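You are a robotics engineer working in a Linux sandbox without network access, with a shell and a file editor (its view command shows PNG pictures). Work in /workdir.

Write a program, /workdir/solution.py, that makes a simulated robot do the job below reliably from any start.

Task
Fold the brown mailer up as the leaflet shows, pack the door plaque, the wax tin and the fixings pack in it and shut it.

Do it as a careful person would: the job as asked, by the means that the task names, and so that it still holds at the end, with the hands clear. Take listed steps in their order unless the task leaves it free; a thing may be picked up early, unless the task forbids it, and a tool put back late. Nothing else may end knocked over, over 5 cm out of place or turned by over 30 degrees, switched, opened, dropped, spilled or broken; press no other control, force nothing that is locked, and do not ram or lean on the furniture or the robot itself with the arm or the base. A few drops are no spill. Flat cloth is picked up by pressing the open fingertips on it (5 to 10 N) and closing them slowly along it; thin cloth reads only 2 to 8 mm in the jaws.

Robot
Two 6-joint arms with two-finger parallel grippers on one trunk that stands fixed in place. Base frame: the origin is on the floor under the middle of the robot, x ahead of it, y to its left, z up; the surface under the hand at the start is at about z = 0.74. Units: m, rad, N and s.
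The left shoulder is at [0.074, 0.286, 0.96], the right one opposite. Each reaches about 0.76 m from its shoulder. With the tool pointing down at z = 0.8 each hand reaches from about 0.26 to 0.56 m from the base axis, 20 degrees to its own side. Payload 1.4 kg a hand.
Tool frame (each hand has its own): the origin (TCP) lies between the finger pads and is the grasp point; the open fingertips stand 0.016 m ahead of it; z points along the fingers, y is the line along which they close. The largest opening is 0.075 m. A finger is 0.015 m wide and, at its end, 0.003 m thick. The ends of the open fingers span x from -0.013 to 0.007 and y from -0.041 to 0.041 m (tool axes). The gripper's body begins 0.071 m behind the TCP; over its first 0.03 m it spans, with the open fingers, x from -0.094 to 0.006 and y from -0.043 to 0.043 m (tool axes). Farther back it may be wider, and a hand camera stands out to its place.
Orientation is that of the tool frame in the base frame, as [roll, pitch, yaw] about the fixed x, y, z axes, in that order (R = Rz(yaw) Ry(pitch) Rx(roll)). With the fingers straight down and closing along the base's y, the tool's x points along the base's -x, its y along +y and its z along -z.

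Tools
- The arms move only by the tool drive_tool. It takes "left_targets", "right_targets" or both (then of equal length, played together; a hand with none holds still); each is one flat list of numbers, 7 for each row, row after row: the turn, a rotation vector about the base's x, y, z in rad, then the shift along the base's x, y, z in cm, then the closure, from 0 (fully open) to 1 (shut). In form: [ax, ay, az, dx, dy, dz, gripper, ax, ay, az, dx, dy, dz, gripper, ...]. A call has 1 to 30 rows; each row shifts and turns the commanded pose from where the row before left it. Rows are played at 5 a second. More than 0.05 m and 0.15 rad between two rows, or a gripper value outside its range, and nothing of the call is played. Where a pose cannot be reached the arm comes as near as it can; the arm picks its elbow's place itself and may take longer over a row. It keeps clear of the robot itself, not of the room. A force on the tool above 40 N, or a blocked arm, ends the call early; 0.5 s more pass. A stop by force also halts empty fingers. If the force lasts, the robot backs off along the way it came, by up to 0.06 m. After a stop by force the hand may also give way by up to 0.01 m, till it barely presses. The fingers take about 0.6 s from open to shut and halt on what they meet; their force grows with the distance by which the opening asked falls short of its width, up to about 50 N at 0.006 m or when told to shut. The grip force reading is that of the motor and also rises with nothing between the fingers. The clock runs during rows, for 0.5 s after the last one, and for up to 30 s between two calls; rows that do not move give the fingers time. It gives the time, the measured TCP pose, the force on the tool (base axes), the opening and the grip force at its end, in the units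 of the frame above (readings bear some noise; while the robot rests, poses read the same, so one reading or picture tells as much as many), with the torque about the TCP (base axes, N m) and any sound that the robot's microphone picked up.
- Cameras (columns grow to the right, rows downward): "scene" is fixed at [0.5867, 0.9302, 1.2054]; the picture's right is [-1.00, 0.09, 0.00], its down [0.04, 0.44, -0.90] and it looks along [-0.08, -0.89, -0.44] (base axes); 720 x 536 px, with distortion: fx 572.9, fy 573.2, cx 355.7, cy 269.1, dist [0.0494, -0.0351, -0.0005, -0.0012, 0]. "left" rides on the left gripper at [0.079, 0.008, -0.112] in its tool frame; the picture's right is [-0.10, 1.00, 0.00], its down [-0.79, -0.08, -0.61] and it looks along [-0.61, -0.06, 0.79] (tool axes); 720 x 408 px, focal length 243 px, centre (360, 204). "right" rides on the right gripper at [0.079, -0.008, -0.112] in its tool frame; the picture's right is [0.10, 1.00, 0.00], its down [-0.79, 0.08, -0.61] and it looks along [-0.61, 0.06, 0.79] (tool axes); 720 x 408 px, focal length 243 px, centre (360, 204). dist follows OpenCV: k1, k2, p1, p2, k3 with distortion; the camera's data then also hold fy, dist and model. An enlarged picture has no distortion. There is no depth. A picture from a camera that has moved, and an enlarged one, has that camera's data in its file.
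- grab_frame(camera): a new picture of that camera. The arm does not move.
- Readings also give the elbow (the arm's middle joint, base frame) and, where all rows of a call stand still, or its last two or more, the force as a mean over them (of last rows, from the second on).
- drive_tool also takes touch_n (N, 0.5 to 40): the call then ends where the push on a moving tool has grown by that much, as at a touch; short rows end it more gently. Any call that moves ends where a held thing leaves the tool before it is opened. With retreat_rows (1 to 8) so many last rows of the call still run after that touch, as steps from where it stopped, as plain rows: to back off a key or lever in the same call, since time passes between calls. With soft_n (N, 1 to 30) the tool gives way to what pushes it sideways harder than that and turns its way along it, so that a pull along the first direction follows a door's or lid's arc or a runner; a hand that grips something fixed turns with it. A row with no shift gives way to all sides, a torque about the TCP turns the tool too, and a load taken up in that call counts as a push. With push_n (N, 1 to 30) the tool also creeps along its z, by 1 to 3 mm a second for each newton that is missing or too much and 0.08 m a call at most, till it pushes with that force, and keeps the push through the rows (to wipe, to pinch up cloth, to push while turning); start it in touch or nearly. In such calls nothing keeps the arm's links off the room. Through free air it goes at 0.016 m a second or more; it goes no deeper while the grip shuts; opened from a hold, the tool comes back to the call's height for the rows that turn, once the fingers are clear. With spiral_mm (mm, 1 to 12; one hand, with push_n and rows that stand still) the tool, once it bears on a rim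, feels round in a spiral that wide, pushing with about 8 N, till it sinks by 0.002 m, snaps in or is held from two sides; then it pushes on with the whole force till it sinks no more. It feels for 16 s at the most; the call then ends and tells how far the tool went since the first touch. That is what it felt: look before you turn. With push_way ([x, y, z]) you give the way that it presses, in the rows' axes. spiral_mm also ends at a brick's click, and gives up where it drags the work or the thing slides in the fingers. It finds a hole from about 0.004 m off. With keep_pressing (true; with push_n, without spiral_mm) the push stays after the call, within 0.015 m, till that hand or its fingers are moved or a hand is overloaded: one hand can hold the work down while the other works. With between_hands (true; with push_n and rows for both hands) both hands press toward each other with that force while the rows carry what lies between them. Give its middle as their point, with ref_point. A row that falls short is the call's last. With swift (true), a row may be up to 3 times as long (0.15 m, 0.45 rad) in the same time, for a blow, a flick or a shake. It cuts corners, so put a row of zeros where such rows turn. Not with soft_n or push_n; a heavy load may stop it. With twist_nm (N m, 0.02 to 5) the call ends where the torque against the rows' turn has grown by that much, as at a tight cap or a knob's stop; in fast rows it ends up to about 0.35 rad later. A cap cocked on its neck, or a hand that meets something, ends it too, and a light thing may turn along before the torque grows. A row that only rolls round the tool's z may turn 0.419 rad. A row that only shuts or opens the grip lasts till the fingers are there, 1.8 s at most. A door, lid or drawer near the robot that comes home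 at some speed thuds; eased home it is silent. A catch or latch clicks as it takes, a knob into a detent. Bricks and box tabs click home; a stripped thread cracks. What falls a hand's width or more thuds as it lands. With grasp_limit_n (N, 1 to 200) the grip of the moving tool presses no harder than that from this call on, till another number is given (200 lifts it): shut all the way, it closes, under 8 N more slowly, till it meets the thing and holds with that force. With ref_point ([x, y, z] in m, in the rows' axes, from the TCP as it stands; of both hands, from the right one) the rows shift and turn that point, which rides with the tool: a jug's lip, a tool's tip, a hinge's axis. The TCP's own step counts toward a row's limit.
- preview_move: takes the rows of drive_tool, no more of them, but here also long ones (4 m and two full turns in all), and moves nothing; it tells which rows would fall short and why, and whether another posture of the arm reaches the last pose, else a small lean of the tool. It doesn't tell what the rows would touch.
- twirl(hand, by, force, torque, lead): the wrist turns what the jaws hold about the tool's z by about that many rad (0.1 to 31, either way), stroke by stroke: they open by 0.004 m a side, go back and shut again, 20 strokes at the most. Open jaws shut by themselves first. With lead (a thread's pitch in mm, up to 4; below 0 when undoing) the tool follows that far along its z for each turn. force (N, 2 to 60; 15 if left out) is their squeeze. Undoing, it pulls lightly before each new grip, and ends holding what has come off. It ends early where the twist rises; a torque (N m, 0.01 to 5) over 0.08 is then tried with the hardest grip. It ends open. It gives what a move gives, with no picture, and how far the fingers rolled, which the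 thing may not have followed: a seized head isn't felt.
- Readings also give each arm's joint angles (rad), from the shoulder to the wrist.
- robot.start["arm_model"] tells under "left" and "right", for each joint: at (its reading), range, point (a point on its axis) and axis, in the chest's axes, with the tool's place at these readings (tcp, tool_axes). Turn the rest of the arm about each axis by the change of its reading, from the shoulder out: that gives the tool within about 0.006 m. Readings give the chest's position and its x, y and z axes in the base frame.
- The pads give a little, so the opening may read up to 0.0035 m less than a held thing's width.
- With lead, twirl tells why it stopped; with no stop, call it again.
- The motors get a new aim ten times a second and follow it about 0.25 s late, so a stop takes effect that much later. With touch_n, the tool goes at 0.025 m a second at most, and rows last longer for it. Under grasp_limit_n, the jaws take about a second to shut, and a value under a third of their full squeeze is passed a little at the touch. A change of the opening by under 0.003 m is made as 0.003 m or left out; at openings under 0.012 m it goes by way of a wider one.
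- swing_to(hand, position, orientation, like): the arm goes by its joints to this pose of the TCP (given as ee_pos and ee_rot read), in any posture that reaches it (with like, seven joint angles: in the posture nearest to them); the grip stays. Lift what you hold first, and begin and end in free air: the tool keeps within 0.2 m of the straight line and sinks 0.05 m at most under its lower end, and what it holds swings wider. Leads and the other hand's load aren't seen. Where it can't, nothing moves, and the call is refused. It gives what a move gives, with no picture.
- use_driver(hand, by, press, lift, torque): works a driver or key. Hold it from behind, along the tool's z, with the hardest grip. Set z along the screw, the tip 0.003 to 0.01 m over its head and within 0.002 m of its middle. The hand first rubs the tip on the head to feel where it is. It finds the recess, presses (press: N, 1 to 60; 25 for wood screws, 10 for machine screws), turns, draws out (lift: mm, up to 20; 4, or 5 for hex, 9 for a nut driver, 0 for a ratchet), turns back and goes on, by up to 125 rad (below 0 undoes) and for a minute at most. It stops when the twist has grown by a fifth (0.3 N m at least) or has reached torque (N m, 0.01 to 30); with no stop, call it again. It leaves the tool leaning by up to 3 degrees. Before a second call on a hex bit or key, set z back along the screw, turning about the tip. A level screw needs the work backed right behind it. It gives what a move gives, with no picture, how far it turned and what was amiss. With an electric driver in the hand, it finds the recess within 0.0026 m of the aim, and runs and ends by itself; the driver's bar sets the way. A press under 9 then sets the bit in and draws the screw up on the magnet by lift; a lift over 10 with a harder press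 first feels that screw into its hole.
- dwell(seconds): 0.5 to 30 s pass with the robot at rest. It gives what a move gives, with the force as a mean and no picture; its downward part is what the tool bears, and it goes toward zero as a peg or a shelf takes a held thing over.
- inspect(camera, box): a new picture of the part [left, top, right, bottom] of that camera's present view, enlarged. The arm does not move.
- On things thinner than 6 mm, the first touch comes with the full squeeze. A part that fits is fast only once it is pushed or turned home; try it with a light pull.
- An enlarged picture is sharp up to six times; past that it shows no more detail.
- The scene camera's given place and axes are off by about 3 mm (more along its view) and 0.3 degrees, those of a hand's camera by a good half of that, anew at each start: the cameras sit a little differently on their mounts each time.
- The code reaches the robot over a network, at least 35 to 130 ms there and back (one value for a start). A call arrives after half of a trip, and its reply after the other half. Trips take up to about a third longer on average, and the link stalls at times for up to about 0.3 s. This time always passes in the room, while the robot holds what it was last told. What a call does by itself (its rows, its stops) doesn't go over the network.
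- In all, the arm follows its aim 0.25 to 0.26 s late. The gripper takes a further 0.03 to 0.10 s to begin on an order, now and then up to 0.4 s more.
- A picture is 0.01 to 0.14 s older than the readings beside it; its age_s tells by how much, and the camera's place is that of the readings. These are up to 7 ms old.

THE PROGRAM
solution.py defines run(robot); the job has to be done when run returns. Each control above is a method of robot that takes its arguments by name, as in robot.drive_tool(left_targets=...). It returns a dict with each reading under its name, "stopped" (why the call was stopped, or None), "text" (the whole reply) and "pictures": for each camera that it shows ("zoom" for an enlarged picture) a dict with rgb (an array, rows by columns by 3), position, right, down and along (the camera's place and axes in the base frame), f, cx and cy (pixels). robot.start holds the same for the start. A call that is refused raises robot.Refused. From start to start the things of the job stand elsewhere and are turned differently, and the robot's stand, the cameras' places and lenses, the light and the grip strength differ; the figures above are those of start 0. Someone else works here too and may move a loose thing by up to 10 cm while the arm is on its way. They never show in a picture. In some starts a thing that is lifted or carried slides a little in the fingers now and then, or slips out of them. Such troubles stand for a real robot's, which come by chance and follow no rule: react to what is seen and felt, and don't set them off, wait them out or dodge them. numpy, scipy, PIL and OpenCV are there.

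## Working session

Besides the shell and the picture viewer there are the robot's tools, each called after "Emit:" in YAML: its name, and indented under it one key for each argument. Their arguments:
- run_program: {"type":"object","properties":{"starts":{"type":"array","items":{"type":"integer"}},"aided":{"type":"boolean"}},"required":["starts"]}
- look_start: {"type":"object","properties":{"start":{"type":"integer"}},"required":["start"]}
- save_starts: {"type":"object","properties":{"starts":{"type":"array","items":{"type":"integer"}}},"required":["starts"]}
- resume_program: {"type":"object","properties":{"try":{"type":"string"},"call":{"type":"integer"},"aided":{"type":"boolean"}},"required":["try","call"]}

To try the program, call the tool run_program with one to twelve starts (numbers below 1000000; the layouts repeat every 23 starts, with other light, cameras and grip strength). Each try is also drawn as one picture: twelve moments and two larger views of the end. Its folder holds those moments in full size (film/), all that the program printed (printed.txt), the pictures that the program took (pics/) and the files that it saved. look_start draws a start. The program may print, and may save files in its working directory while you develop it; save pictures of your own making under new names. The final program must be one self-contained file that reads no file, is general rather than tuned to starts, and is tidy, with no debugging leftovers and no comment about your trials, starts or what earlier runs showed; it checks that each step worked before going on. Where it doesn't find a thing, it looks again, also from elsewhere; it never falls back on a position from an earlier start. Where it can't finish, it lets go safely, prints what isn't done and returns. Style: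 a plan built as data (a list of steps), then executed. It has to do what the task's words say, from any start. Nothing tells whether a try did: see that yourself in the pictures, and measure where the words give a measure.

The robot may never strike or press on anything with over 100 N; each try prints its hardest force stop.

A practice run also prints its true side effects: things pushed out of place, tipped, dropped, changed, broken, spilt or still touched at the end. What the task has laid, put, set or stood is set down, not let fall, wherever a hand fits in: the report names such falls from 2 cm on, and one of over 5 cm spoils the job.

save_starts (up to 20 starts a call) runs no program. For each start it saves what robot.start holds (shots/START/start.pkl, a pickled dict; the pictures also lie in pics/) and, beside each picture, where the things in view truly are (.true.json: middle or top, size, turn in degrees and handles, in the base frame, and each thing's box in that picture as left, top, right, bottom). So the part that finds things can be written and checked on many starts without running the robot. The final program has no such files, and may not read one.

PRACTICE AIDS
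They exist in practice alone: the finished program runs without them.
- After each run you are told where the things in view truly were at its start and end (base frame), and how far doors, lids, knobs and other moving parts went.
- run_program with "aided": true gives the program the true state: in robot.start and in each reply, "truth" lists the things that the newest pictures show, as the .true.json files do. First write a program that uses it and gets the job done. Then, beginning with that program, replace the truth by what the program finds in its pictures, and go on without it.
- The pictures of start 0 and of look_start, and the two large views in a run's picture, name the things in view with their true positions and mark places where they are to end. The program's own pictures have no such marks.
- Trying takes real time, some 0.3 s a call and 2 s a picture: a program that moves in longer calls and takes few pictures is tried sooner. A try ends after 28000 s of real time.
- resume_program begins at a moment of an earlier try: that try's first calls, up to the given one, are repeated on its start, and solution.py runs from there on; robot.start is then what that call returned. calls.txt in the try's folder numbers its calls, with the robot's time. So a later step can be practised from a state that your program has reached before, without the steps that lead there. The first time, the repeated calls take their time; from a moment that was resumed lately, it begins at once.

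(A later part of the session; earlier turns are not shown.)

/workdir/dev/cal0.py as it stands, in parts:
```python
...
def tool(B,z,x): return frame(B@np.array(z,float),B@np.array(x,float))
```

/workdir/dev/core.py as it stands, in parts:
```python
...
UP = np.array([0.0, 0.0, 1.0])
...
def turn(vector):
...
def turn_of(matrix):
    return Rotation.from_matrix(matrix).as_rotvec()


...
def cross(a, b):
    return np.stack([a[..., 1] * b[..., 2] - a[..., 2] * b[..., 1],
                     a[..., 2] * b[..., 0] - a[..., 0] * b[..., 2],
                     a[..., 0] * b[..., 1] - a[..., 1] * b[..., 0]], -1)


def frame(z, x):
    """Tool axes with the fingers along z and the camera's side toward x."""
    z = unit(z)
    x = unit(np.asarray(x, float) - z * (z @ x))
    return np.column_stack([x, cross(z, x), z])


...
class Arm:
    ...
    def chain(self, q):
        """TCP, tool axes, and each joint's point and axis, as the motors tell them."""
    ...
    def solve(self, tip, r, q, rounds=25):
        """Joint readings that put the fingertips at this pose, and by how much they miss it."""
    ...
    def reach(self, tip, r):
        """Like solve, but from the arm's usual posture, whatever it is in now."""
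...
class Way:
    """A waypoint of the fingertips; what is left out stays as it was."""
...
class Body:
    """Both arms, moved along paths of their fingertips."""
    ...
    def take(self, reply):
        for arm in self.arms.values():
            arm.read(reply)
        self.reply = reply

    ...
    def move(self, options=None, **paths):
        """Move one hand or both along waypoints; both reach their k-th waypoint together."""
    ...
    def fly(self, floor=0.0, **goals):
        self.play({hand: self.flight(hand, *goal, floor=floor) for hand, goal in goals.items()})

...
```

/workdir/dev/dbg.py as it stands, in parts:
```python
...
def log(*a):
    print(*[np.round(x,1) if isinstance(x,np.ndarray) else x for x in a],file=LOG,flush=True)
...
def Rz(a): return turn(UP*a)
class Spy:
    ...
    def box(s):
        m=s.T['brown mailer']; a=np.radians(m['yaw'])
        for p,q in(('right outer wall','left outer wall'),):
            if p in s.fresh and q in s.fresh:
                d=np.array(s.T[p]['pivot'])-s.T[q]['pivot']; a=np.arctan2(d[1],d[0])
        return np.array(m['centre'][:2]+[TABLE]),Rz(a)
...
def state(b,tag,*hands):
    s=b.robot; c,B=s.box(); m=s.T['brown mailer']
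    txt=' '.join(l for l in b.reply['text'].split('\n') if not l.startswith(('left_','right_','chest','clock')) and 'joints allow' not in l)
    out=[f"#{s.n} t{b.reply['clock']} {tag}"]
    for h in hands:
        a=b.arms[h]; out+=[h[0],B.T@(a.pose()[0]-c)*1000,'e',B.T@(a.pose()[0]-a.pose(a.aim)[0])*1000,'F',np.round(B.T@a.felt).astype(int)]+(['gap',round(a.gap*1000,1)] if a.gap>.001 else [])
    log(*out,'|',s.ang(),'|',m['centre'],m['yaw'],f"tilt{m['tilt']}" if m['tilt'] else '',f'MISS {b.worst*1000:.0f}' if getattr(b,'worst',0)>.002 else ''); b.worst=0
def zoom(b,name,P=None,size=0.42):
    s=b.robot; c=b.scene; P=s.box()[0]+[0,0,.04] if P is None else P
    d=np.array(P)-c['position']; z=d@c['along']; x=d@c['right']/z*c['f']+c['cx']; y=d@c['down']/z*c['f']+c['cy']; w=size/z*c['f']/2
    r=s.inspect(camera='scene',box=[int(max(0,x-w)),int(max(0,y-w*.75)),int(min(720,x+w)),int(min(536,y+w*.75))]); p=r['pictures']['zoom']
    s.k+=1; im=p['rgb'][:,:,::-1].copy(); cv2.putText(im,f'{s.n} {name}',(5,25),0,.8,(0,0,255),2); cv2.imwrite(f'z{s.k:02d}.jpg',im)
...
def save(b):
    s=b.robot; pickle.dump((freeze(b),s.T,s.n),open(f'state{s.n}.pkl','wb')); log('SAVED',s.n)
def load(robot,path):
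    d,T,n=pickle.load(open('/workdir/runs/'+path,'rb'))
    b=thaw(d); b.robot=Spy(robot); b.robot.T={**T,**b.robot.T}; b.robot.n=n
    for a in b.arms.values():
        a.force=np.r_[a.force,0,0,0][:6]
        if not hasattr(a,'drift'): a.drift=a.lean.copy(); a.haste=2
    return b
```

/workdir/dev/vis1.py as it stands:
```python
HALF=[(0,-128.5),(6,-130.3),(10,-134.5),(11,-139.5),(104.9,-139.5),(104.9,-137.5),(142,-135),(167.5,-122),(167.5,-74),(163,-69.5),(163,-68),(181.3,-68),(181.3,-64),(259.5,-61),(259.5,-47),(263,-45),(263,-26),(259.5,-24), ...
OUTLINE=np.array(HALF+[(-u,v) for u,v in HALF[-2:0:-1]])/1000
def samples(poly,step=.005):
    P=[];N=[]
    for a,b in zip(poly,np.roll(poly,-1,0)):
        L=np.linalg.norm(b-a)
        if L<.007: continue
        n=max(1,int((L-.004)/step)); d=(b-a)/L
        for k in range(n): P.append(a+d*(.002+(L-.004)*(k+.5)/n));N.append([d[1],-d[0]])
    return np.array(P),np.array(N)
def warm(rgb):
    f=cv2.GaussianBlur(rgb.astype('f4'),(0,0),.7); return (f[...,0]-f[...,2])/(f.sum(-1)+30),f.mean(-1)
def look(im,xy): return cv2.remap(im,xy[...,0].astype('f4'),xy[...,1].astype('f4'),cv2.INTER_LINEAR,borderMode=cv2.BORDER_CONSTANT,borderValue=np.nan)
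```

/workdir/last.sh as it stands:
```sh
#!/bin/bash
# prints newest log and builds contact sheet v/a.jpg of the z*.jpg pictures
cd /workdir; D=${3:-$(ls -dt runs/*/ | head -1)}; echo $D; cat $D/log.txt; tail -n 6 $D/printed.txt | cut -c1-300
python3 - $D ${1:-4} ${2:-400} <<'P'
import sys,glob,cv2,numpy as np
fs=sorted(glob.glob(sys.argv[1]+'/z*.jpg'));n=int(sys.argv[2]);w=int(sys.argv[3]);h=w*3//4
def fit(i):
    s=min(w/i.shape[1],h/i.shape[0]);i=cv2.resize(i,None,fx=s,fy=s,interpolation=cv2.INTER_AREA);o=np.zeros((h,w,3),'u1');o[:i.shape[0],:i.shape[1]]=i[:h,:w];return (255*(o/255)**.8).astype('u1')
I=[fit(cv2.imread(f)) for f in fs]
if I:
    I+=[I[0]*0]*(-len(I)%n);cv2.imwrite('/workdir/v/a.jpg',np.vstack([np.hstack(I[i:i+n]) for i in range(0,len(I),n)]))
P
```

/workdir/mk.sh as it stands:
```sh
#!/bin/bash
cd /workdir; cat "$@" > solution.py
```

Emit:
resume_program:
  try: "024_start5"
  call: 46
  aided: true

```text
start 5: the program ran to its end; ended at 144 s after 24 calls; force stops 0; side effects: mailer is still touched; mailer front is still touched; picture: runs/025_start5/film.png
truly, at the start (base frame, m): brown mailer middle [0.444, 0.097, 0.741], turned -68.0 degrees; door plaque middle [0.565, -0.219, 0.765], turned 102.0 degrees; brown mailer inside top [0.448, 0.099, 0.743], turned -68.0 degrees; wax tin middle [0.486, -0.232, 0.765], turned 99.0 degrees; fixings pack middle [0.407, -0.244, 0.765], turned 94.0 degrees; brown mailer front wall middle [0.349, 0.059, 0.741], turned to 0.0 degrees (shut 90.0, open 0.0); brown mailer right front ear middle [0.401, -0.066, 0.741], turned to -0.0 degrees (shut 90.0, open 0.0); order board middle [0.486, -0.232, 0.748], turned 99.0 degrees; brown mailer left front ear middle [0.299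, 0.184, 0.741], turned to -0.0 degrees (shut 90.0, open 0.0); brown mailer right inner wall middle [0.529, -0.11, 0.741], turned to 0.0 degrees (shut 90.0, open 0.0); brown mailer right wall top middle [0.514, -0.074, 0.741], turned to 0.0 degrees (shut 90.0, open 0.0); brown mailer right outer wall middle [0.499, -0.037, 0.741], turned to 0.0 degrees (shut 90.0, open 0.0); brown mailer left outer wall middle [0.39, 0.232, 0.741], turned to 0.0 degrees (shut 90.0, open 0.0); brown mailer left wall top middle [0.375, 0.269, 0.741], turned to 0.0 degrees (shut 90.0, open 0.0); brown mailer left inner wall middle [0.36, 0.305, 0.741], turned to 0.0 degrees (shut 90.0, open 0.0); brown mailer back wall middle [0.54, 0.136, 0.741], turned to -0.0 degrees (shut 90.0, open 0.0)
truly, at the end (base frame, m): brown mailer middle [0.443, 0.096, 0.741], turned -68.0 degrees; door plaque middle [0.565, -0.22, 0.765], turned 102.0 degrees; brown mailer inside top [0.447, 0.098, 0.743], turned -68.0 degrees; wax tin middle [0.486, -0.232, 0.765], turned 99.0 degrees; fixings pack middle [0.407, -0.245, 0.765], turned 94.0 degrees; brown mailer front wall middle [0.363, 0.064, 0.771], turned to 55.6 degrees (shut 90.0, open 0.0); brown mailer back wall middle [0.539, 0.135, 0.741], turned to 0.0 degrees (shut 90.0, open 0.0); brown mailer right front ear middle [0.414, -0.061, 0.77], turned to -0.2 degrees (shut 90.0, open 0.0); brown mailer left outer wall middle [0.389, 0.231, 0.742], turned to 0.0 degrees (shut 90.0, open 0.0); brown mailer left back ear middle [0.486, 0.26, 0.742], turned to 0.0 degrees (shut 90.0, open 0.0); brown mailer left wall top middle [0.374, 0.268, 0.742], turned to -0.0 degrees (shut 90.0, open 0.0); brown mailer right outer wall middle [0.498, -0.038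, 0.742], turned to 0.3 degrees (shut 90.0, open 0.0); brown mailer left front ear middle [0.312, 0.189, 0.771], turned to 0.0 degrees (shut 90.0, open 0.0); brown mailer lid middle [0.633, 0.174, 0.741], turned to -0.0 degrees (shut 90.0, open 0.0); brown mailer right wall top middle [0.513, -0.075, 0.742], turned to -0.0 degrees (shut 90.0, open 0.0); brown mailer left lid wing middle [0.586, 0.289, 0.742], turned to 0.0 degrees (shut 90.0, open 0.0)
truly, parts that move: brown mailer front wall turns from 90 (shut) to 0 (open) degrees: 0 at the start, 0 to 132.7 on the way, 55.6 at the end; brown mailer right front ear turns from 90 (shut) to 0 (open) degrees: -0 at the start, -0.2 to -0 on the way, -0.2 at the end; brown mailer left front ear turns from 90 (shut) to 0 (open) degrees: -0 at the start, -0 to -0 on the way, 0 at the end; brown mailer right inner wall turns from 90 (shut) to 0 (open) degrees: 0 at the start, 0 to 0 on the way, -0 at the end; brown mailer right wall top turns from 90 (shut) to 0 (open) degrees: 0 at the start, 0 to 0 on the way, -0 at the end; brown mailer right outer wall turns from 90 (shut) to 0 (open) degrees: 0 at the start, 0 to 0.3 on the way, 0.3 at the end; brown mailer left outer wall turns from 90 (shut) to 0 (open) degrees: 0 at the start, 0 to 0 on the way, 0 at the end; brown mailer left wall top turns from 90 (shut) to 0 (open) degrees: 0 at the start, 0 to 0 on the way, -0 at the end
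```

```bash
cd /workdir && ./last.sh 4 450
```

```text
runs/025_start5/
#49 t87.2 hold l [-31.2  37.8   3.5] e [-1.4 -2.2  1.5] F [-5  2 20] | fw=20 | [0.443, 0.097, 0.741] -68.0  
#52 t94.4 above r [  39.6 -160.    30.3] e [0.2 0.2 0.3] F [ 1  1 -1] | fw=20 | [0.443, 0.097, 0.741] -68.0  
#53 t96.8 under r [  39.  -127.     7.9] e [-0.7 -1.9 -2. ] F [ 0 -2  0] | fw=20 | [0.443, 0.097, 0.741] -68.0  
SAVED 54
#55 t99.2 to60 r [ 39.9 -99.2  49. ] e [ 0.2  0.8 -2.9] F [ 0 -3 -5] | fw=56 | [0.443, 0.097, 0.742] -68.0  
#56 t101.6 free r [  42.8 -126.2   12. ] e [ 3.2 -0.7 -2.6] F [0 1 1] | fw=26 | [0.443, 0.097, 0.741] -68.0  
#57 t104.6 to75 r [ 41.8 -90.   52.3] e [ 2.  -4.  -6.1] F [ 1 -6  0] | fw=66 | [0.443, 0.097, 0.741] -68.0  
#58 t107.0 free r [  43.3 -126.1   16.9] e [ 3.7 -2.4 -4.7] F [0 1 1] | fw=31 | [0.443, 0.097, 0.741] -68.0  
#59 t110.0 to90 r [ 40.6 -71.5  59.7] e [ 0.9 -1.  -1.3] F [ 2 -6  0] | fw=87 | [0.443, 0.097, 0.741] -68.0  
SAVED 60
#61 t112.4 free r [  42.8 -121.3   25.5] e [ 3.2 -0.8 -3.8] F [1 0 1] | fw=42 | [0.443, 0.097, 0.741] -68.0  
#62 t116.4 to110 r [ 38.1 -45.8  59.6] e [-1.8  3.9  1.5] F [ 0 -4  1] | fw=112 | [0.443, 0.097, 0.741] -68.0  
#63 t118.8 free r [  43.7 -116.8   35.3] e [ 4.1 -1.7 -2.8] F [1 0 1] | fw=56 | [0.443, 0.097, 0.741] -68.0  
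#64 t122.7 to130 r [ 36.1 -24.8  50.9] e [-2.9  5.9  2.6] F [ 0 -4  2] | fw=133 | [0.443, 0.096, 0.741] -68.0  
SAVED 65
#66 t126.0 free r [  41.  -108.9   42.2] e [ 2.3 -1.1 -3.5] F [0 1 0] | fw=68 | [0.443, 0.096, 0.741] -68.0  
#67 t130.6 to160 r [ 41.9 -18.2   7. ] e [  2.8  -7.  -16.3] F [ 0 -3  1] | fw=66 | [0.443, 0.096, 0.741] -68.0  
#68 t133.8 free r [ 41.  -94.4  53.1] e [ 2.2  0.8 -1.4] F [0 2 0] | fw=56 | [0.443, 0.096, 0.741] -68.0  
#70 t133.8 later r [ 41.  -94.4  53.1] e [ 2.2  0.8 -1.4] F [0 2 0] | fw=56 | [0.443, 0.096, 0.741] -68.0  
SAVED 70
```

```bash
cd /workdir
cat > dev/e6.py <<'E'
def run(robot):
    b=load(robot,'025_start5/state65.pkl')
    c,B=b.robot.box(); W=lambda *p: c+B@np.array(p)/1000
    L,R=b.arms['left'],b.arms['right']
    u=40; H=-66.4; Rr=tool(B,[-.35,.4,-.85],[1,0,0])
    def P(a,r=45): a=np.radians(a); return W(u,H-r*np.cos(a)-4*np.sin(a),r*np.sin(a)-4*np.cos(a)+2)
    def F(a,t=5): a=np.radians(a); return B@[0,t*np.sin(a)*.7,t*np.cos(a)]
    def back(top): b.move(right=[Way(P(a),force=[0,0,0],step=.01) for a in np.linspace(top,62,6)]); state(b,'free','right')
    b.move(right=[Way(P(a,60),force=[0,0,0],step=.01) for a in np.linspace(130,50,5)]+[Way(P(50),Rr)]); state(b,'free','right')
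    for top,wait,f in((133,20,5),(150,0,5),(165,0,6),(180,0,10),(180,0,25),(180,20,10)):
        b.move(right=[Way(P(a),Rr,force=F(a,5 if a<top else f),step=.008) for a in np.linspace(65,top,8)]+[Way()]); state(b,f'to{top} f{f} wait{wait}','right')
        if f==25: zoom(b,'flat',W(0,-50,30),.3)
        if wait: b.take(b.robot.dwell(seconds=wait))
        back(top)
    b.take(b.robot.dwell(seconds=30)); zoom(b,'free',W(0,-50,30),.3); state(b,'later','right'); save(b)
E
./mk.sh dev/core.py dev/dbg.py dev/vis1.py dev/cal0.py dev/e6.py
```

```text
(no output)
```

Emit:
resume_program:
  try: "025_start5"
  call: 65
  aided: true

```text
start 5: the program ran to its end; ended at 238 s after 18 calls; force stops 0; side effects: mailer is still touched; picture: runs/026_start5/film.png
truly, at the start (base frame, m): brown mailer middle [0.444, 0.097, 0.741], turned -68.0 degrees; door plaque middle [0.565, -0.219, 0.765], turned 102.0 degrees; brown mailer inside top [0.448, 0.099, 0.743], turned -68.0 degrees; wax tin middle [0.486, -0.232, 0.765], turned 99.0 degrees; fixings pack middle [0.407, -0.244, 0.765], turned 94.0 degrees; brown mailer front wall middle [0.349, 0.059, 0.741], turned to 0.0 degrees (shut 90.0, open 0.0); brown mailer right front ear middle [0.401, -0.066, 0.741], turned to -0.0 degrees (shut 90.0, open 0.0); order board middle [0.486, -0.232, 0.748], turned 99.0 degrees; brown mailer left front ear middle [0.299, 0.184, 0.741], turned to -0.0 degrees (shut 90.0, open 0.0); brown mailer right inner wall middle [0.529, -0.11, 0.741], turned to 0.0 degrees (shut 90.0, open 0.0); brown mailer right wall top middle [0.514, -0.074, 0.741], turned to 0.0 degrees (shut 90.0, open 0.0); brown mailer right outer wall middle [0.499, -0.037, 0.741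], turned to 0.0 degrees (shut 90.0, open 0.0); brown mailer left outer wall middle [0.39, 0.232, 0.741], turned to 0.0 degrees (shut 90.0, open 0.0); brown mailer left wall top middle [0.375, 0.269, 0.741], turned to 0.0 degrees (shut 90.0, open 0.0); brown mailer left inner wall middle [0.36, 0.305, 0.741], turned to 0.0 degrees (shut 90.0, open 0.0); brown mailer back wall middle [0.54, 0.136, 0.741], turned to -0.0 degrees (shut 90.0, open 0.0)
truly, at the end (base frame, m): brown mailer middle [0.444, 0.096, 0.741], turned -68.0 degrees; door plaque middle [0.565, -0.22, 0.765], turned 102.0 degrees; brown mailer inside top [0.447, 0.098, 0.743], turned -68.0 degrees; fixings pack middle [0.407, -0.245, 0.765], turned 94.0 degrees; brown mailer front wall middle [0.386, 0.073, 0.778], turned to 96.4 degrees (shut 90.0, open 0.0); brown mailer right front ear middle [0.414, -0.052, 0.779], turned to -44.8 degrees (shut 90.0, open 0.0); brown mailer back wall middle [0.539, 0.135, 0.741], turned to 0.0 degrees (shut 90.0, open 0.0); brown mailer left outer wall middle [0.389, 0.23, 0.741], turned to 0.0 degrees (shut 90.0, open 0.0); brown mailer left back ear middle [0.487, 0.26, 0.742], turned to 0.0 degrees (shut 90.0, open 0.0); brown mailer right outer wall middle [0.498, -0.038, 0.742], turned to 0.2 degrees (shut 90.0, open 0.0); brown mailer left wall top middle [0.374, 0.267, 0.742], turned to -0.0 degrees (shut 90.0, open 0.0); brown mailer left front ear middle [0.318, 0.182, 0.779], turned to -44.8 degrees (shut 90.0, open 0.0); brown mailer lid middle [0.633, 0.173, 0.741], turned to -0.0 degrees (shut 90.0, open 0.0); brown mailer right wall top middle [0.514, -0.075, 0.742], turned to -0.0 degrees (shut 90.0, open 0.0); brown mailer left lid wing middle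 [0.587, 0.289, 0.741], turned to 0.0 degrees (shut 90.0, open 0.0); brown mailer left inner wall middle [0.359, 0.304, 0.742], turned to 0.0 degrees (shut 90.0, open 0.0)
truly, parts that move: brown mailer front wall turns from 90 (shut) to 0 (open) degrees: 0 at the start, 0 to 162 on the way, 96.4 at the end; brown mailer right front ear turns from 90 (shut) to 0 (open) degrees: -0 at the start, -78.9 to -0 on the way, -44.8 at the end; brown mailer left front ear turns from 90 (shut) to 0 (open) degrees: -0 at the start, -78.9 to -0 on the way, -44.8 at the end; brown mailer right inner wall turns from 90 (shut) to 0 (open) degrees: 0 at the start, 0 to 0 on the way, 0 at the end; brown mailer right wall top turns from 90 (shut) to 0 (open) degrees: 0 at the start, 0 to 0 on the way, -0 at the end; brown mailer right outer wall turns from 90 (shut) to 0 (open) degrees: 0 at the start, 0 to 0.3 on the way, 0.2 at the end; brown mailer left outer wall turns from 90 (shut) to 0 (open) degrees: 0 at the start, 0 to 0 on the way, 0 at the end; brown mailer left wall top turns from 90 (shut) to 0 (open) degrees: 0 at the start, 0 to 0 on the way, -0 at the end
```

```bash
cd /workdir && ./last.sh 2 600
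```

```text
runs/026_start5/
#66 t126.4 free r [ 43.  -96.6  33.2] e [ 3.3  2.  -0.7] F [ 1 -1  1] | fw=68 | [0.443, 0.096, 0.741] -68.0  
#67 t128.9 to133 f5 wait20 r [ 35.7 -34.   39.8] e [-4.1  4.8  2.2] F [ 0 -4  4] | fw=134 | [0.443, 0.096, 0.741] -68.0  
#69 t152.3 free r [ 42.3 -92.3  36.3] e [ 2.6 -1.2 -3.6] F [-1  2 -1] | fw=80 rfe=-1 lfe=-1 | [0.443, 0.096, 0.741] -68.0  
#70 t156.1 to150 f5 wait0 r [ 37.3 -27.1  35.5] e [-2.6  2.5  7.6] F [ 1 -6 10] | fw=142 rfe=-14 lfe=-14 | [0.443, 0.096, 0.741] -68.0  
#71 t158.8 free r [ 42.4 -91.9  35.1] e [ 2.7 -0.7 -4.8] F [ 0  2 -1] | fw=82 rfe=-2 lfe=-2 | [0.443, 0.096, 0.741] -68.0  
#72 t162.7 to165 f6 wait0 r [ 36.7 -24.   30.9] e [-3.2  0.1 13.4] F [ 1 -8 15] | fw=147 rfe=-27 lfe=-27 | [0.443, 0.096, 0.741] -68.0  
#73 t165.4 free r [ 43.4 -93.6  35. ] e [ 3.3 -2.6 -4.9] F [-1  1 -1] | fw=84 rfe=-12 lfe=-12 | [0.443, 0.096, 0.741] -68.0  
#74 t169.2 to180 f10 wait0 r [ 35.8 -17.5  22.1] e [-4.2  3.9 16.1] F [ 2 -5 17] | fw=159 rfe=-65 lfe=-65 | [0.443, 0.096, 0.741] -68.0  
#75 t172.2 free r [ 42.4 -92.7  35.4] e [ 2.3 -1.7 -4.5] F [0 2 0] | fw=89 rfe=-36 lfe=-36 | [0.443, 0.096, 0.741] -68.0  
#76 t176.4 to180 f25 wait0 r [ 37.4 -25.5   8.3] e [-2.6 -4.1  2.3] F [ 1 -6 32] | fw=162 rfe=-79 lfe=-79 | [0.443, 0.096, 0.741] -68.0  
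#78 t179.9 free r [ 43.5 -93.8  35. ] e [ 3.4 -2.8 -4.8] F [-1  2 -1] | fw=93 rfe=-41 lfe=-41 | [0.443, 0.096, 0.741] -68.0  
#79 t183.7 to180 f10 wait20 r [ 36.1 -17.   19.3] e [-3.9  4.4 13.3] F [ 3 -7 19] | fw=161 rfe=-78 lfe=-78 | [0.443, 0.096, 0.741] -68.0  
#81 t207.2 free r [ 42.  -92.6  35. ] e [ 2.7 -0.4 -4.9] F [ 0  2 -1] | fw=96 rfe=-45 lfe=-45 | [0.444, 0.096, 0.741] -68.0  
#83 t237.8 later r [ 40.8 -91.5  37.5] e [ 1.6  0.7 -2.3] F [ 0  1 -1] | fw=96 rfe=-45 lfe=-45 | [0.444, 0.096, 0.741] -68.0  
SAVED 83
```

```bash
cd /workdir
cat > dev/e6.py <<'E'
def run(robot):
    b=load(robot,'025_start5/state65.pkl')
    c,B=b.robot.box(); W=lambda *p: c+B@np.array(p)/1000
    L,R=b.arms['left'],b.arms['right']
    u=40; H=-66.4; Rr=tool(B,[-.35,.4,-.85],[1,0,0])
    def P(a,r=45): a=np.radians(a); return W(u,H-r*np.cos(a)-4*np.sin(a),r*np.sin(a)-4*np.cos(a)+2)
    def F(a,t=5): a=np.radians(a); return B@[0,t*np.sin(a)*.7,t*np.cos(a)]
    def back(top): b.move(right=[Way(P(a),force=[0,0,0],step=.02) for a in np.linspace(top,62,4)]); state(b,'free','right')
    b.move(right=[Way(P(a,60),force=[0,0,0],step=.01) for a in np.linspace(130,50,5)]+[Way(P(50),Rr)]); state(b,'free','right')
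    for top,wait,f in((131,3,5),(131,8,5),(131,20,5),(131,40,5),(131,90,5)):
        t=time.time()
        b.move(right=[Way(P(a),Rr,force=F(a,5 if a<top else f),step=.015) for a in np.linspace(65,top,6)]); state(b,f'to{top} f{f} wait{wait}','right')
        while wait>0: b.take(b.robot.dwell(seconds=min(wait,30))); wait-=30; state(b,'held','right')
        back(top); log(time.time()-t)
E
./mk.sh dev/core.py dev/dbg.py dev/vis1.py dev/cal0.py dev/e6.py
```

```text
(no output)
```

Emit:
resume_program:
  try: "025_start5"
  call: 65
  aided: true

```text
start 5: the program ran to its end; ended at 308 s after 19 calls; force stops 0; side effects: mailer is still touched; picture: runs/027_start5/film.png
truly, at the start (base frame, m): brown mailer middle [0.444, 0.097, 0.741], turned -68.0 degrees; door plaque middle [0.565, -0.219, 0.765], turned 102.0 degrees; brown mailer inside top [0.448, 0.099, 0.743], turned -68.0 degrees; wax tin middle [0.486, -0.232, 0.765], turned 99.0 degrees; fixings pack middle [0.407, -0.244, 0.765], turned 94.0 degrees; brown mailer front wall middle [0.349, 0.059, 0.741], turned to 0.0 degrees (shut 90.0, open 0.0); brown mailer right front ear middle [0.401, -0.066, 0.741], turned to -0.0 degrees (shut 90.0, open 0.0); order board middle [0.486, -0.232, 0.748], turned 99.0 degrees; brown mailer left front ear middle [0.299, 0.184, 0.741], turned to -0.0 degrees (shut 90.0, open 0.0); brown mailer right inner wall middle [0.529, -0.11, 0.741], turned to 0.0 degrees (shut 90.0, open 0.0); brown mailer right wall top middle [0.514, -0.074, 0.741], turned to 0.0 degrees (shut 90.0, open 0.0); brown mailer right outer wall middle [0.499, -0.037, 0.741], turned to 0.0 degrees (shut 90.0, open 0.0); brown mailer left outer wall middle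 [0.39, 0.232, 0.741], turned to 0.0 degrees (shut 90.0, open 0.0); brown mailer left wall top middle [0.375, 0.269, 0.741], turned to 0.0 degrees (shut 90.0, open 0.0); brown mailer left inner wall middle [0.36, 0.305, 0.741], turned to 0.0 degrees (shut 90.0, open 0.0); brown mailer back wall middle [0.54, 0.136, 0.741], turned to -0.0 degrees (shut 90.0, open 0.0)
truly, at the end (base frame, m): brown mailer middle [0.444, 0.096, 0.741], turned -68.0 degrees; door plaque middle [0.565, -0.22, 0.765], turned 102.0 degrees; brown mailer inside top [0.447, 0.097, 0.743], turned -68.0 degrees; wax tin middle [0.486, -0.233, 0.765], turned 99.0 degrees; fixings pack middle [0.407, -0.245, 0.765], turned 94.0 degrees; brown mailer front wall middle [0.377, 0.069, 0.777], turned to 80.6 degrees (shut 90.0, open 0.0); brown mailer back wall middle [0.539, 0.135, 0.741], turned to 0.0 degrees (shut 90.0, open 0.0); brown mailer right front ear middle [0.427, -0.057, 0.776], turned to -1.3 degrees (shut 90.0, open 0.0); brown mailer left outer wall middle [0.389, 0.23, 0.741], turned to 0.0 degrees (shut 90.0, open 0.0); brown mailer left back ear middle [0.487, 0.259, 0.741], turned to 0.0 degrees (shut 90.0, open 0.0); brown mailer right outer wall middle [0.499, -0.038, 0.742], turned to 0.2 degrees (shut 90.0, open 0.0); brown mailer left front ear middle [0.325, 0.193, 0.776], turned to -1.3 degrees (shut 90.0, open 0.0); brown mailer left wall top middle [0.374, 0.267, 0.742], turned to -0.0 degrees (shut 90.0, open 0.0); brown mailer lid middle [0.633, 0.173, 0.741], turned to -0.0 degrees (shut 90.0, open 0.0); brown mailer right wall top middle [0.514, -0.075, 0.742], turned to -0.0 degrees (shut 90.0, open 0.0); brown mailer left lid wing middle [0.587, 0.289, 0.741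], turned to 0.0 degrees (shut 90.0, open 0.0)
truly, parts that move: brown mailer front wall turns from 90 (shut) to 0 (open) degrees: 0 at the start, 0 to 135.5 on the way, 80.6 at the end; brown mailer right front ear turns from 90 (shut) to 0 (open) degrees: -0 at the start, -2.1 to -0 on the way, -1.3 at the end; brown mailer left front ear turns from 90 (shut) to 0 (open) degrees: -0 at the start, -2.1 to -0 on the way, -1.3 at the end; brown mailer right inner wall turns from 90 (shut) to 0 (open) degrees: 0 at the start, 0 to 0 on the way, 0 at the end; brown mailer right wall top turns from 90 (shut) to 0 (open) degrees: 0 at the start, 0 to 0 on the way, -0 at the end; brown mailer right outer wall turns from 90 (shut) to 0 (open) degrees: 0 at the start, 0 to 0.3 on the way, 0.2 at the end; brown mailer left outer wall turns from 90 (shut) to 0 (open) degrees: 0 at the start, 0 to 0 on the way, 0 at the end; brown mailer left wall top turns from 90 (shut) to 0 (open) degrees: 0 at the start, 0 to 0 on the way, -0 at the end
```

```bash
cd /workdir && ./last.sh 2 600; cat > an8.py <<'E'
import json,glob,numpy as np
for s in range(23):
    T={}
    for f in glob.glob(f'shots/{s}/pics/*.true.json'):
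        d=json.load(open(f)); d=d if isinstance(d,list) else d.get('things',d)
        for t in d: T[t['name']]=t
    if s==0: print([k for k in T if 'mailer' not in k])
    m=T['brown mailer']; o=T.get('order board',{}); 
    print(s,m['centre'][:2],m['yaw'],'board',o.get('centre',[0,0])[:2],o.get('yaw'),[(k,t['centre'][:2],t.get('yaw')) for k,t in T.items() if 'leaf' in k])
E
python3 an8.py
```

```text
runs/027_start5/
#66 t126.4 free r [ 43.  -96.6  33.2] e [ 3.3  2.  -0.7] F [ 1 -1  1] | fw=68 | [0.443, 0.096, 0.741] -68.0  
#67 t128.3 to131 f5 wait3 r [ 36.4 -36.3  40.7] e [-3.5  3.7  2.1] F [ 0 -3  3] | fw=132 | [0.443, 0.096, 0.741] -68.0  
#68 t131.9 held r [ 37.  -36.   40.8] e [-2.9  4.   2.2] F [ 0 -3  3] | fw=132 | [0.443, 0.096, 0.741] -68.0  
#69 t133.2 free r [ 41.8 -96.7  33.7] e [ 2.2 -5.5 -6.1] F [ 0  1 -1] | fw=76 | [0.443, 0.096, 0.741] -68.0  
11.032849311828613
#70 t135.0 to131 f5 wait8 r [ 36.6 -32.4  42. ] e [-3.3  7.6  3.4] F [-1 -2  2] | fw=134 | [0.443, 0.096, 0.741] -68.0  
#71 t143.6 held r [ 36.7 -32.   41.8] e [-3.2  8.1  3.2] F [ 0 -3  4] | fw=134 | [0.443, 0.096, 0.741] -68.0  
#72 t145.0 free r [ 43.1 -96.5  34.3] e [ 3.4 -5.3 -5.6] F [ 0  1 -2] | fw=80 | [0.443, 0.096, 0.741] -68.0  
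19.004220008850098
#73 t146.7 to131 f5 wait20 r [ 36.4 -30.6  43.2] e [-3.5  9.4  4.6] F [ 1 -3  3] | fw=134 | [0.443, 0.096, 0.741] -68.0  
#74 t167.3 held r [ 36.3 -30.1  43.4] e [-3.5  9.9  4.8] F [ 0 -3  3] | fw=135 rfe=-1 lfe=-1 | [0.443, 0.096, 0.741] -68.0  
#75 t168.7 free r [ 43.2 -95.4  32.3] e [ 3.5 -4.2 -7.5] F [-1  2 -1] | fw=80 rfe=-1 lfe=-1 | [0.443, 0.096, 0.741] -68.0  
37.64360690116882
#76 t170.4 to131 f5 wait40 r [ 37.1 -31.6  43. ] e [-3.   8.3  4.4] F [ 0 -3  4] | fw=134 rfe=-1 lfe=-1 | [0.443, 0.096, 0.741] -68.0  
#77 t201.0 held r [ 37.8 -30.3  42.7] e [-2.2  9.5  4.1] F [ 0 -3  4] | fw=135 rfe=-1 lfe=-1 | [0.443, 0.096, 0.741] -68.0  
#78 t211.6 held r [ 37.3 -31.2  42.6] e [-2.3  9.6  4. ] F [ 0 -3  4] | fw=135 rfe=-2 lfe=-2 | [0.444, 0.096, 0.741] -68.0  
#79 t212.9 free r [ 42.7 -96.2  33.5] e [ 3.2 -4.2 -6.4] F [ 0  1 -1] | fw=80 rfe=-1 lfe=-1 | [0.444, 0.096, 0.741] -68.0  
69.60428404808044
#80 t214.7 to131 f5 wait90 r [ 36.6 -32.7  43.3] e [-3.   8.2  4.7] F [ 0 -3  3] | fw=134 rfe=-1 lfe=-1 | [0.444, 0.096, 0.741] -68.0  
#81 t245.3 held r [ 36.7 -31.4  43.4] e [-2.7  9.7  4.8] F [ 0 -3  3] | fw=134 rfe=-1 lfe=-1 | [0.444, 0.096, 0.741] -68.0  
#82 t275.9 held r [ 36.7 -31.4  42.5] e [-2.7  9.6  3.9] F [-1 -2  4] | fw=135 rfe=-2 lfe=-2 | [0.444, 0.096, 0.741] -68.0  
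#83 t306.4 held r [ 37.2 -30.7  42.2] e [-2.3 10.3  3.6] F [-1 -3  4] | fw=136 rfe=-2 lfe=-2 | [0.444, 0.096, 0.741] -68.0  
#84 t307.8 free r [ 41.6 -96.7  34.1] e [ 2.5 -4.6 -5.7] F [ 0  1 -2] | fw=81 rfe=-1 lfe=-1 | [0.444, 0.096, 0.741] -68.0  
162.1502947807312
['door plaque', 'wax tin', 'fixings pack', 'order board']
0 [0.434, 0.152] -29.0 board [0.374, -0.252] 13.0 []
1 [0.398, 0.272] -88.0 board [0, 0] None []
2 [0.346, 0.243] -84.0 board [0.365, -0.105] -105.0 []
3 [0.421, 0.084] -78.0 board [0.329, -0.225] -176.0 []
4 [0.398, 0.083] -15.0 board [0.35, -0.286] 178.0 []
5 [0.444, 0.097] -68.0 board [0.486, -0.232] 99.0 []
6 [0.349, 0.086] -67.0 board [0.31, -0.299] 85.0 []
7 [0.293, 0.131] -103.0 board [0.306, -0.212] -96.0 []
8 [0.376, 0.112] -59.0 board [0.394, -0.234] 90.0 []
9 [0.407, 0.065] -50.0 board [0.343, -0.308] -30.0 []
10 [0.401, 0.212] -66.0 board [0, 0] None []
11 [0.35, 0.274] -77.0 board [0, 0] None []
12 [0.416, 0.247] -119.0 board [0, 0] None []
13 [0.406, 0.168] -61.0 board [0.435, -0.181] 88.0 []
14 [0.413, 0.117] -55.0 board [0.413, -0.216] -95.0 []
15 [0.325, 0.13] -78.0 board [0.287, -0.267] 15.0 []
16 [0.436, 0.195] -57.0 board [0.33, -0.123] -23.0 []
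17 [0.462, 0.28] -83.0 board [0, 0] None []
18 [0.294, 0.231] -95.0 board [0, 0] None []
19 [0.319, 0.259] -91.0 board [0.304, -0.082] -80.0 []
20 [0.36, 0.133] -57.0 board [0.338, -0.256] -159.0 []
21 [0.457, 0.159] -57.0 board [0, 0] None []
22 [0.361, 0.311] -63.0 board [0.362, -0.144] 16.0 []
```

```bash
cd /workdir
cat > an9.py <<'E'
import pickle,cv2,numpy as np
def top(s,S=300):
    d=pickle.load(open(f'shots/{s}/start.pkl','rb')); p=d['pictures']['scene']
    X,Y=np.meshgrid(np.arange(1.0,0.05,-1/S),np.arange(.75,-.45,-1/S),indexing='ij')
    e=np.stack([X,Y,0*X+.742],-1)-p['position']; z=e@p['along']; x=e@p['right']/z; y=e@p['down']/z
    k=p.get('dist',[0]*5); r2=x*x+y*y; f=1+k[0]*r2+k[1]*r2*r2
    u=np.where((z>.05)&(r2<1.2),x*f*p['f']+p['cx'],-9); v=y*f*p.get('fy',p['f'])+p['cy']
    im=cv2.remap(p['rgb'][:,:,::-1].copy(),u.astype('f4'),v.astype('f4'),cv2.INTER_LINEAR)
    px=lambda x,y:(int((.75-y)*S),int((1-x)*S))
    for x in np.arange(.2,1,.2): cv2.line(im,px(x,.75),px(x,-.45),(0,160,160),1)
    for y in np.arange(-.4,.7,.2): cv2.line(im,px(1,y),px(0,y),(0,160,160) if abs(y)>.01 else (0,0,255),1)
    for y in(.3,-.3): cv2.circle(im,px(.06,y),5,(255,0,0),-1)
    cv2.putText(im,str(s),(5,20),0,.7,(255,255,255),2); return im
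I=[top(s) for s in range(23)]; I.append(I[0]*0)
cv2.imwrite('v/a.jpg',np.vstack([np.hstack(I[i:i+4]) for i in range(0,12,4)]))
cv2.imwrite('v/b.jpg',np.vstack([np.hstack(I[i:i+4]) for i in range(12,24,4)]))
E
python3 an9.py
```

```text
(no output)
```

View /workdir/v/a.jpg

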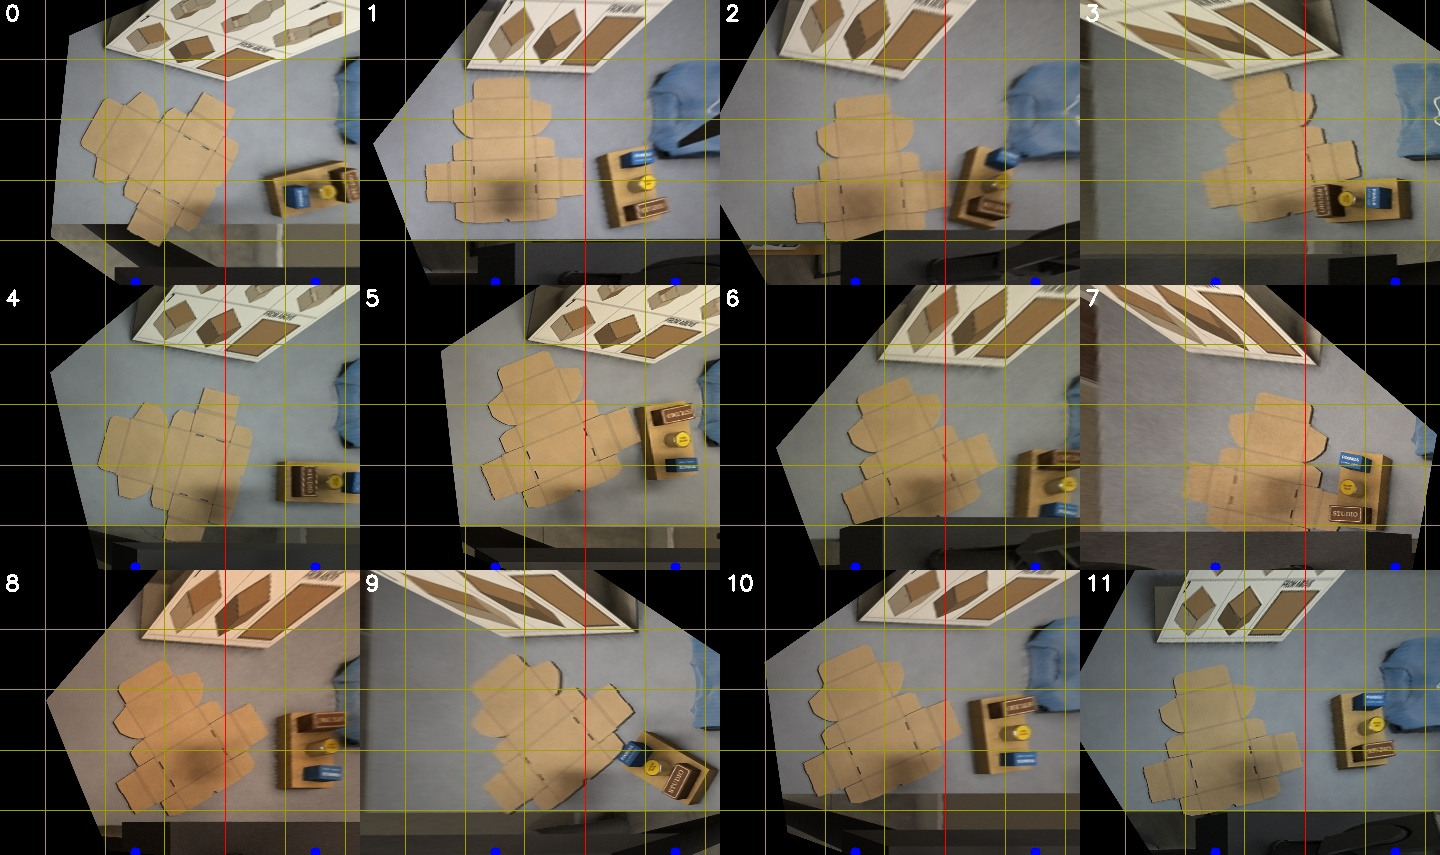

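View /workdir/v/b.jpg

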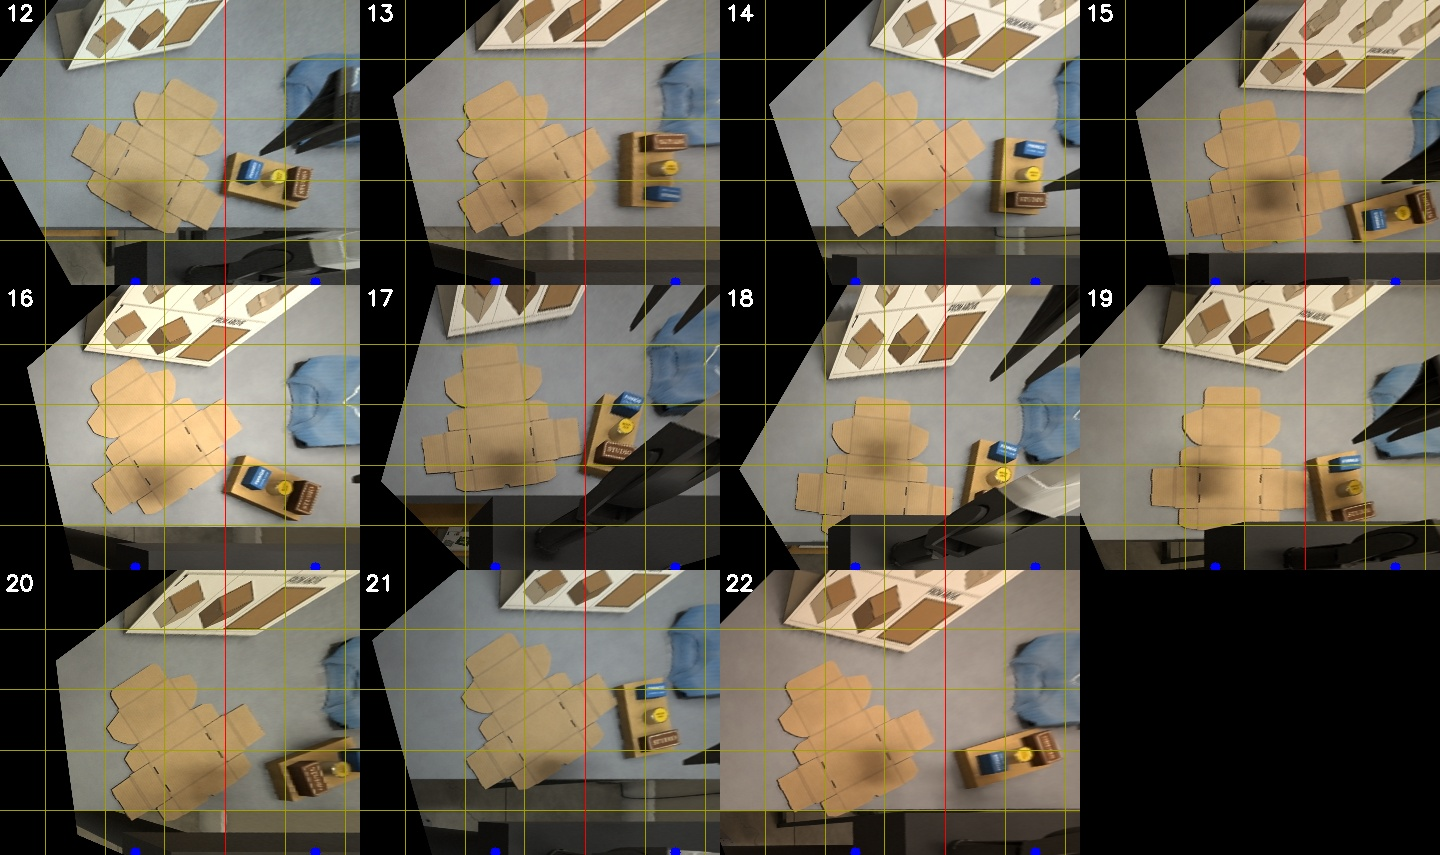

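```bash
cd /workdir
cat > dev/e8.py <<'E'
import re
def run(robot):
    b=Body(robot); L,R=b.arms['left'],b.arms['right']; out=[]
    log('points',np.round(L.points,3).tolist(),'axes',np.round(L.axes,2).tolist(),'tcp',L.p0*1000,'q0',L.q0.tolist(),L.low.tolist(),L.high.tolist())
    park=lambda h,y:b.fly(**{h:(np.array([.33,y,.93]),frame([.2,0,-1],[-1,0,0]),1)},floor=.93)
    def scan(tag,t0,t1,Rt,g=1):
        if L.reach(t0,Rt)[1]>.003: return
        q=L.reach(t0,Rt)[0]; rows=[]; p,r=L.command; Q=[]
        for k in (.34,.67,1): Q.append(L.aim+(q-L.aim)*k)
        for k in np.arange(1,27)/26:
            q,m=L.solve(t0+(t1-t0)*k,Rt,q)
            if m>.002: break
            Q.append(q)
        for q in Q:
            p1,r1=L.chain(q)[:2]; rows+=[*turn_of(r1@r.T),*(p1-p)*100,g]; p,r=p1,r1
        try: txt=robot.preview_move(left_targets=[float(x) for x in rows])['text']
        except robot.Refused as e: txt='REFUSED '+str(e)
        out.append((tag,Q,R.q.copy(),txt))
    park('right',-.45); park('left',.3)
    for az in(-60,-40,-20,0,25):
        d=Rz(np.radians(az))[:,0]
        for z in(.745,.85):
            for tilt,side in((0,0),(.7,0),(0,.6),(0,-.6)):
                for roll in(0,1.3,-1.3):
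                    Rt=turn(np.cross(d,UP)*tilt)@turn(d*side)@Rz(roll)@frame(-UP,-d); f=np.array([.06,.3,z])
                    scan(('body',az,z,tilt,side,roll),f+d*(.38+tilt*.15),f+d*(.17+tilt*.15),Rt)
    pickle.dump((out,robot.start['arm_model']),open('probe.pkl','wb'))
    for k in(0,1,30): log(out[k][0],out[k][3][:900])
    for k,(zr,xr) in enumerate((([.5,.5,-1],[-1,-1,0]),([.2,.7,-1],[1,-.5,0]))):
        b.fly(right=(np.array([.38,.05,.86]),frame(zr,xr),1),floor=.93)
        for zl in([0,0,-1],[0,-.8,-1],[.6,-.4,-1]):
            for xl in([-1,0,0],[0,1,0],[-.3,-1,0]):
                for dx in(-.06,0,.06):
                    scan(('arm',k,zl,xl,dx),np.array([.38+dx,.27,.86]),np.array([.38+dx,.01,.86]),frame(zl,xl))
    pickle.dump((out,{k:v for k,v in robot.start.items() if k!='pictures'},{k:v for k,v in robot.start['pictures']['left'].items() if k!='rgb'},{k:v for k,v in robot.start['pictures']['right'].items() if k!='rgb'}),open('probe.pkl','wb'))
E
./mk.sh dev/core.py dev/dbg.py dev/e8.py
```

```text
(no output)
```

Emit:
run_program:
  starts: [5]
  aided: true

```text
start 5: the program ran to its end; ended at 30 s after 178 calls; force stops 0; side effects: none; picture: runs/028_start5/film.png
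truly, at the start (base frame, m): brown mailer middle [0.444, 0.097, 0.741], turned -68.0 degrees; door plaque middle [0.565, -0.219, 0.765], turned 102.0 degrees; brown mailer inside top [0.448, 0.099, 0.743], turned -68.0 degrees; wax tin middle [0.486, -0.232, 0.765], turned 99.0 degrees; fixings pack middle [0.407, -0.244, 0.765], turned 94.0 degrees; brown mailer front wall middle [0.349, 0.059, 0.741], turned to 0.0 degrees (shut 90.0, open 0.0); brown mailer right front ear middle [0.401, -0.066, 0.741], turned to -0.0 degrees (shut 90.0, open 0.0); order board middle [0.486, -0.232, 0.748], turned 99.0 degrees; brown mailer left front ear middle [0.299, 0.184, 0.741], turned to -0.0 degrees (shut 90.0, open 0.0); brown mailer right inner wall middle [0.529, -0.11, 0.741], turned to 0.0 degrees (shut 90.0, open 0.0); brown mailer right wall top middle [0.514, -0.074, 0.741], turned to 0.0 degrees (shut 90.0, open 0.0); brown mailer right outer wall middle [0.499, -0.037, 0.741], turned to 0.0 degrees (shut 90.0, open 0.0); brown mailer left outer wall middle [0.39, 0.232, 0.741], turned to 0.0 degrees (shut 90.0, open 0.0); brown mailer left wall top middle [0.375, 0.269, 0.741], turned to 0.0 degrees (shut 90.0, open 0.0); brown mailer left inner wall middle [0.36, 0.305, 0.741], turned to 0.0 degrees (shut 90.0, open 0.0); brown mailer back wall middle [0.54, 0.136, 0.741], turned to -0.0 degrees (shut 90.0, open 0.0)
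truly, at the end (base frame, m): brown mailer middle [0.444, 0.097, 0.741], turned -68.0 degrees; door plaque middle [0.565, -0.219, 0.765], turned 102.0 degrees; brown mailer inside top [0.448, 0.099, 0.743], turned -68.0 degrees; wax tin middle [0.486, -0.232, 0.765], turned 99.0 degrees; fixings pack middle [0.407, -0.244, 0.765], turned 94.0 degrees; brown mailer front wall middle [0.349, 0.059, 0.741], turned to 0.0 degrees (shut 90.0, open 0.0); brown mailer right front ear middle [0.401, -0.066, 0.741], turned to -0.0 degrees (shut 90.0, open 0.0); brown mailer right outer wall middle [0.499, -0.037, 0.741], turned to 0.0 degrees (shut 90.0, open 0.0); brown mailer left inner wall middle [0.36, 0.305, 0.741], turned to 0.0 degrees (shut 90.0, open 0.0); brown mailer left front ear middle [0.299, 0.184, 0.741], turned to -0.0 degrees (shut 90.0, open 0.0); brown mailer left wall top middle [0.375, 0.269, 0.741], turned to 0.0 degrees (shut 90.0, open 0.0); brown mailer right wall top middle [0.514, -0.074, 0.741], turned to 0.0 degrees (shut 90.0, open 0.0); brown mailer left outer wall middle [0.39, 0.232, 0.741], turned to 0.0 degrees (shut 90.0, open 0.0); brown mailer back wall middle [0.54, 0.136, 0.741], turned to -0.0 degrees (shut 90.0, open 0.0); brown mailer right inner wall middle [0.529, -0.11, 0.741], turned to 0.0 degrees (shut 90.0, open 0.0); brown mailer right back ear middle [0.589, 0.011, 0.741], turned to 0.0 degrees (shut 90.0, open 0.0)
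truly, parts that move: brown mailer front wall turns from 90 (shut) to 0 (open) degrees: 0 at the start, 0 to 0 on the way, 0 at the end; brown mailer right front ear turns from 90 (shut) to 0 (open) degrees: -0 at the start, -0 to -0 on the way, -0 at the end; brown mailer left front ear turns from 90 (shut) to 0 (open) degrees: -0 at the start, -0 to -0 on the way, -0 at the end; brown mailer right inner wall turns from 90 (shut) to 0 (open) degrees: 0 at the start, 0 to 0 on the way, 0 at the end; brown mailer right wall top turns from 90 (shut) to 0 (open) degrees: 0 at the start, 0 to 0 on the way, 0 at the end; brown mailer right outer wall turns from 90 (shut) to 0 (open) degrees: 0 at the start, 0 to 0 on the way, 0 at the end; brown mailer left outer wall turns from 90 (shut) to 0 (open) degrees: 0 at the start, 0 to 0 on the way, 0 at the end; brown mailer left wall top turns from 90 (shut) to 0 (open) degrees: 0 at the start, 0 to 0 on the way, 0 at the end
```

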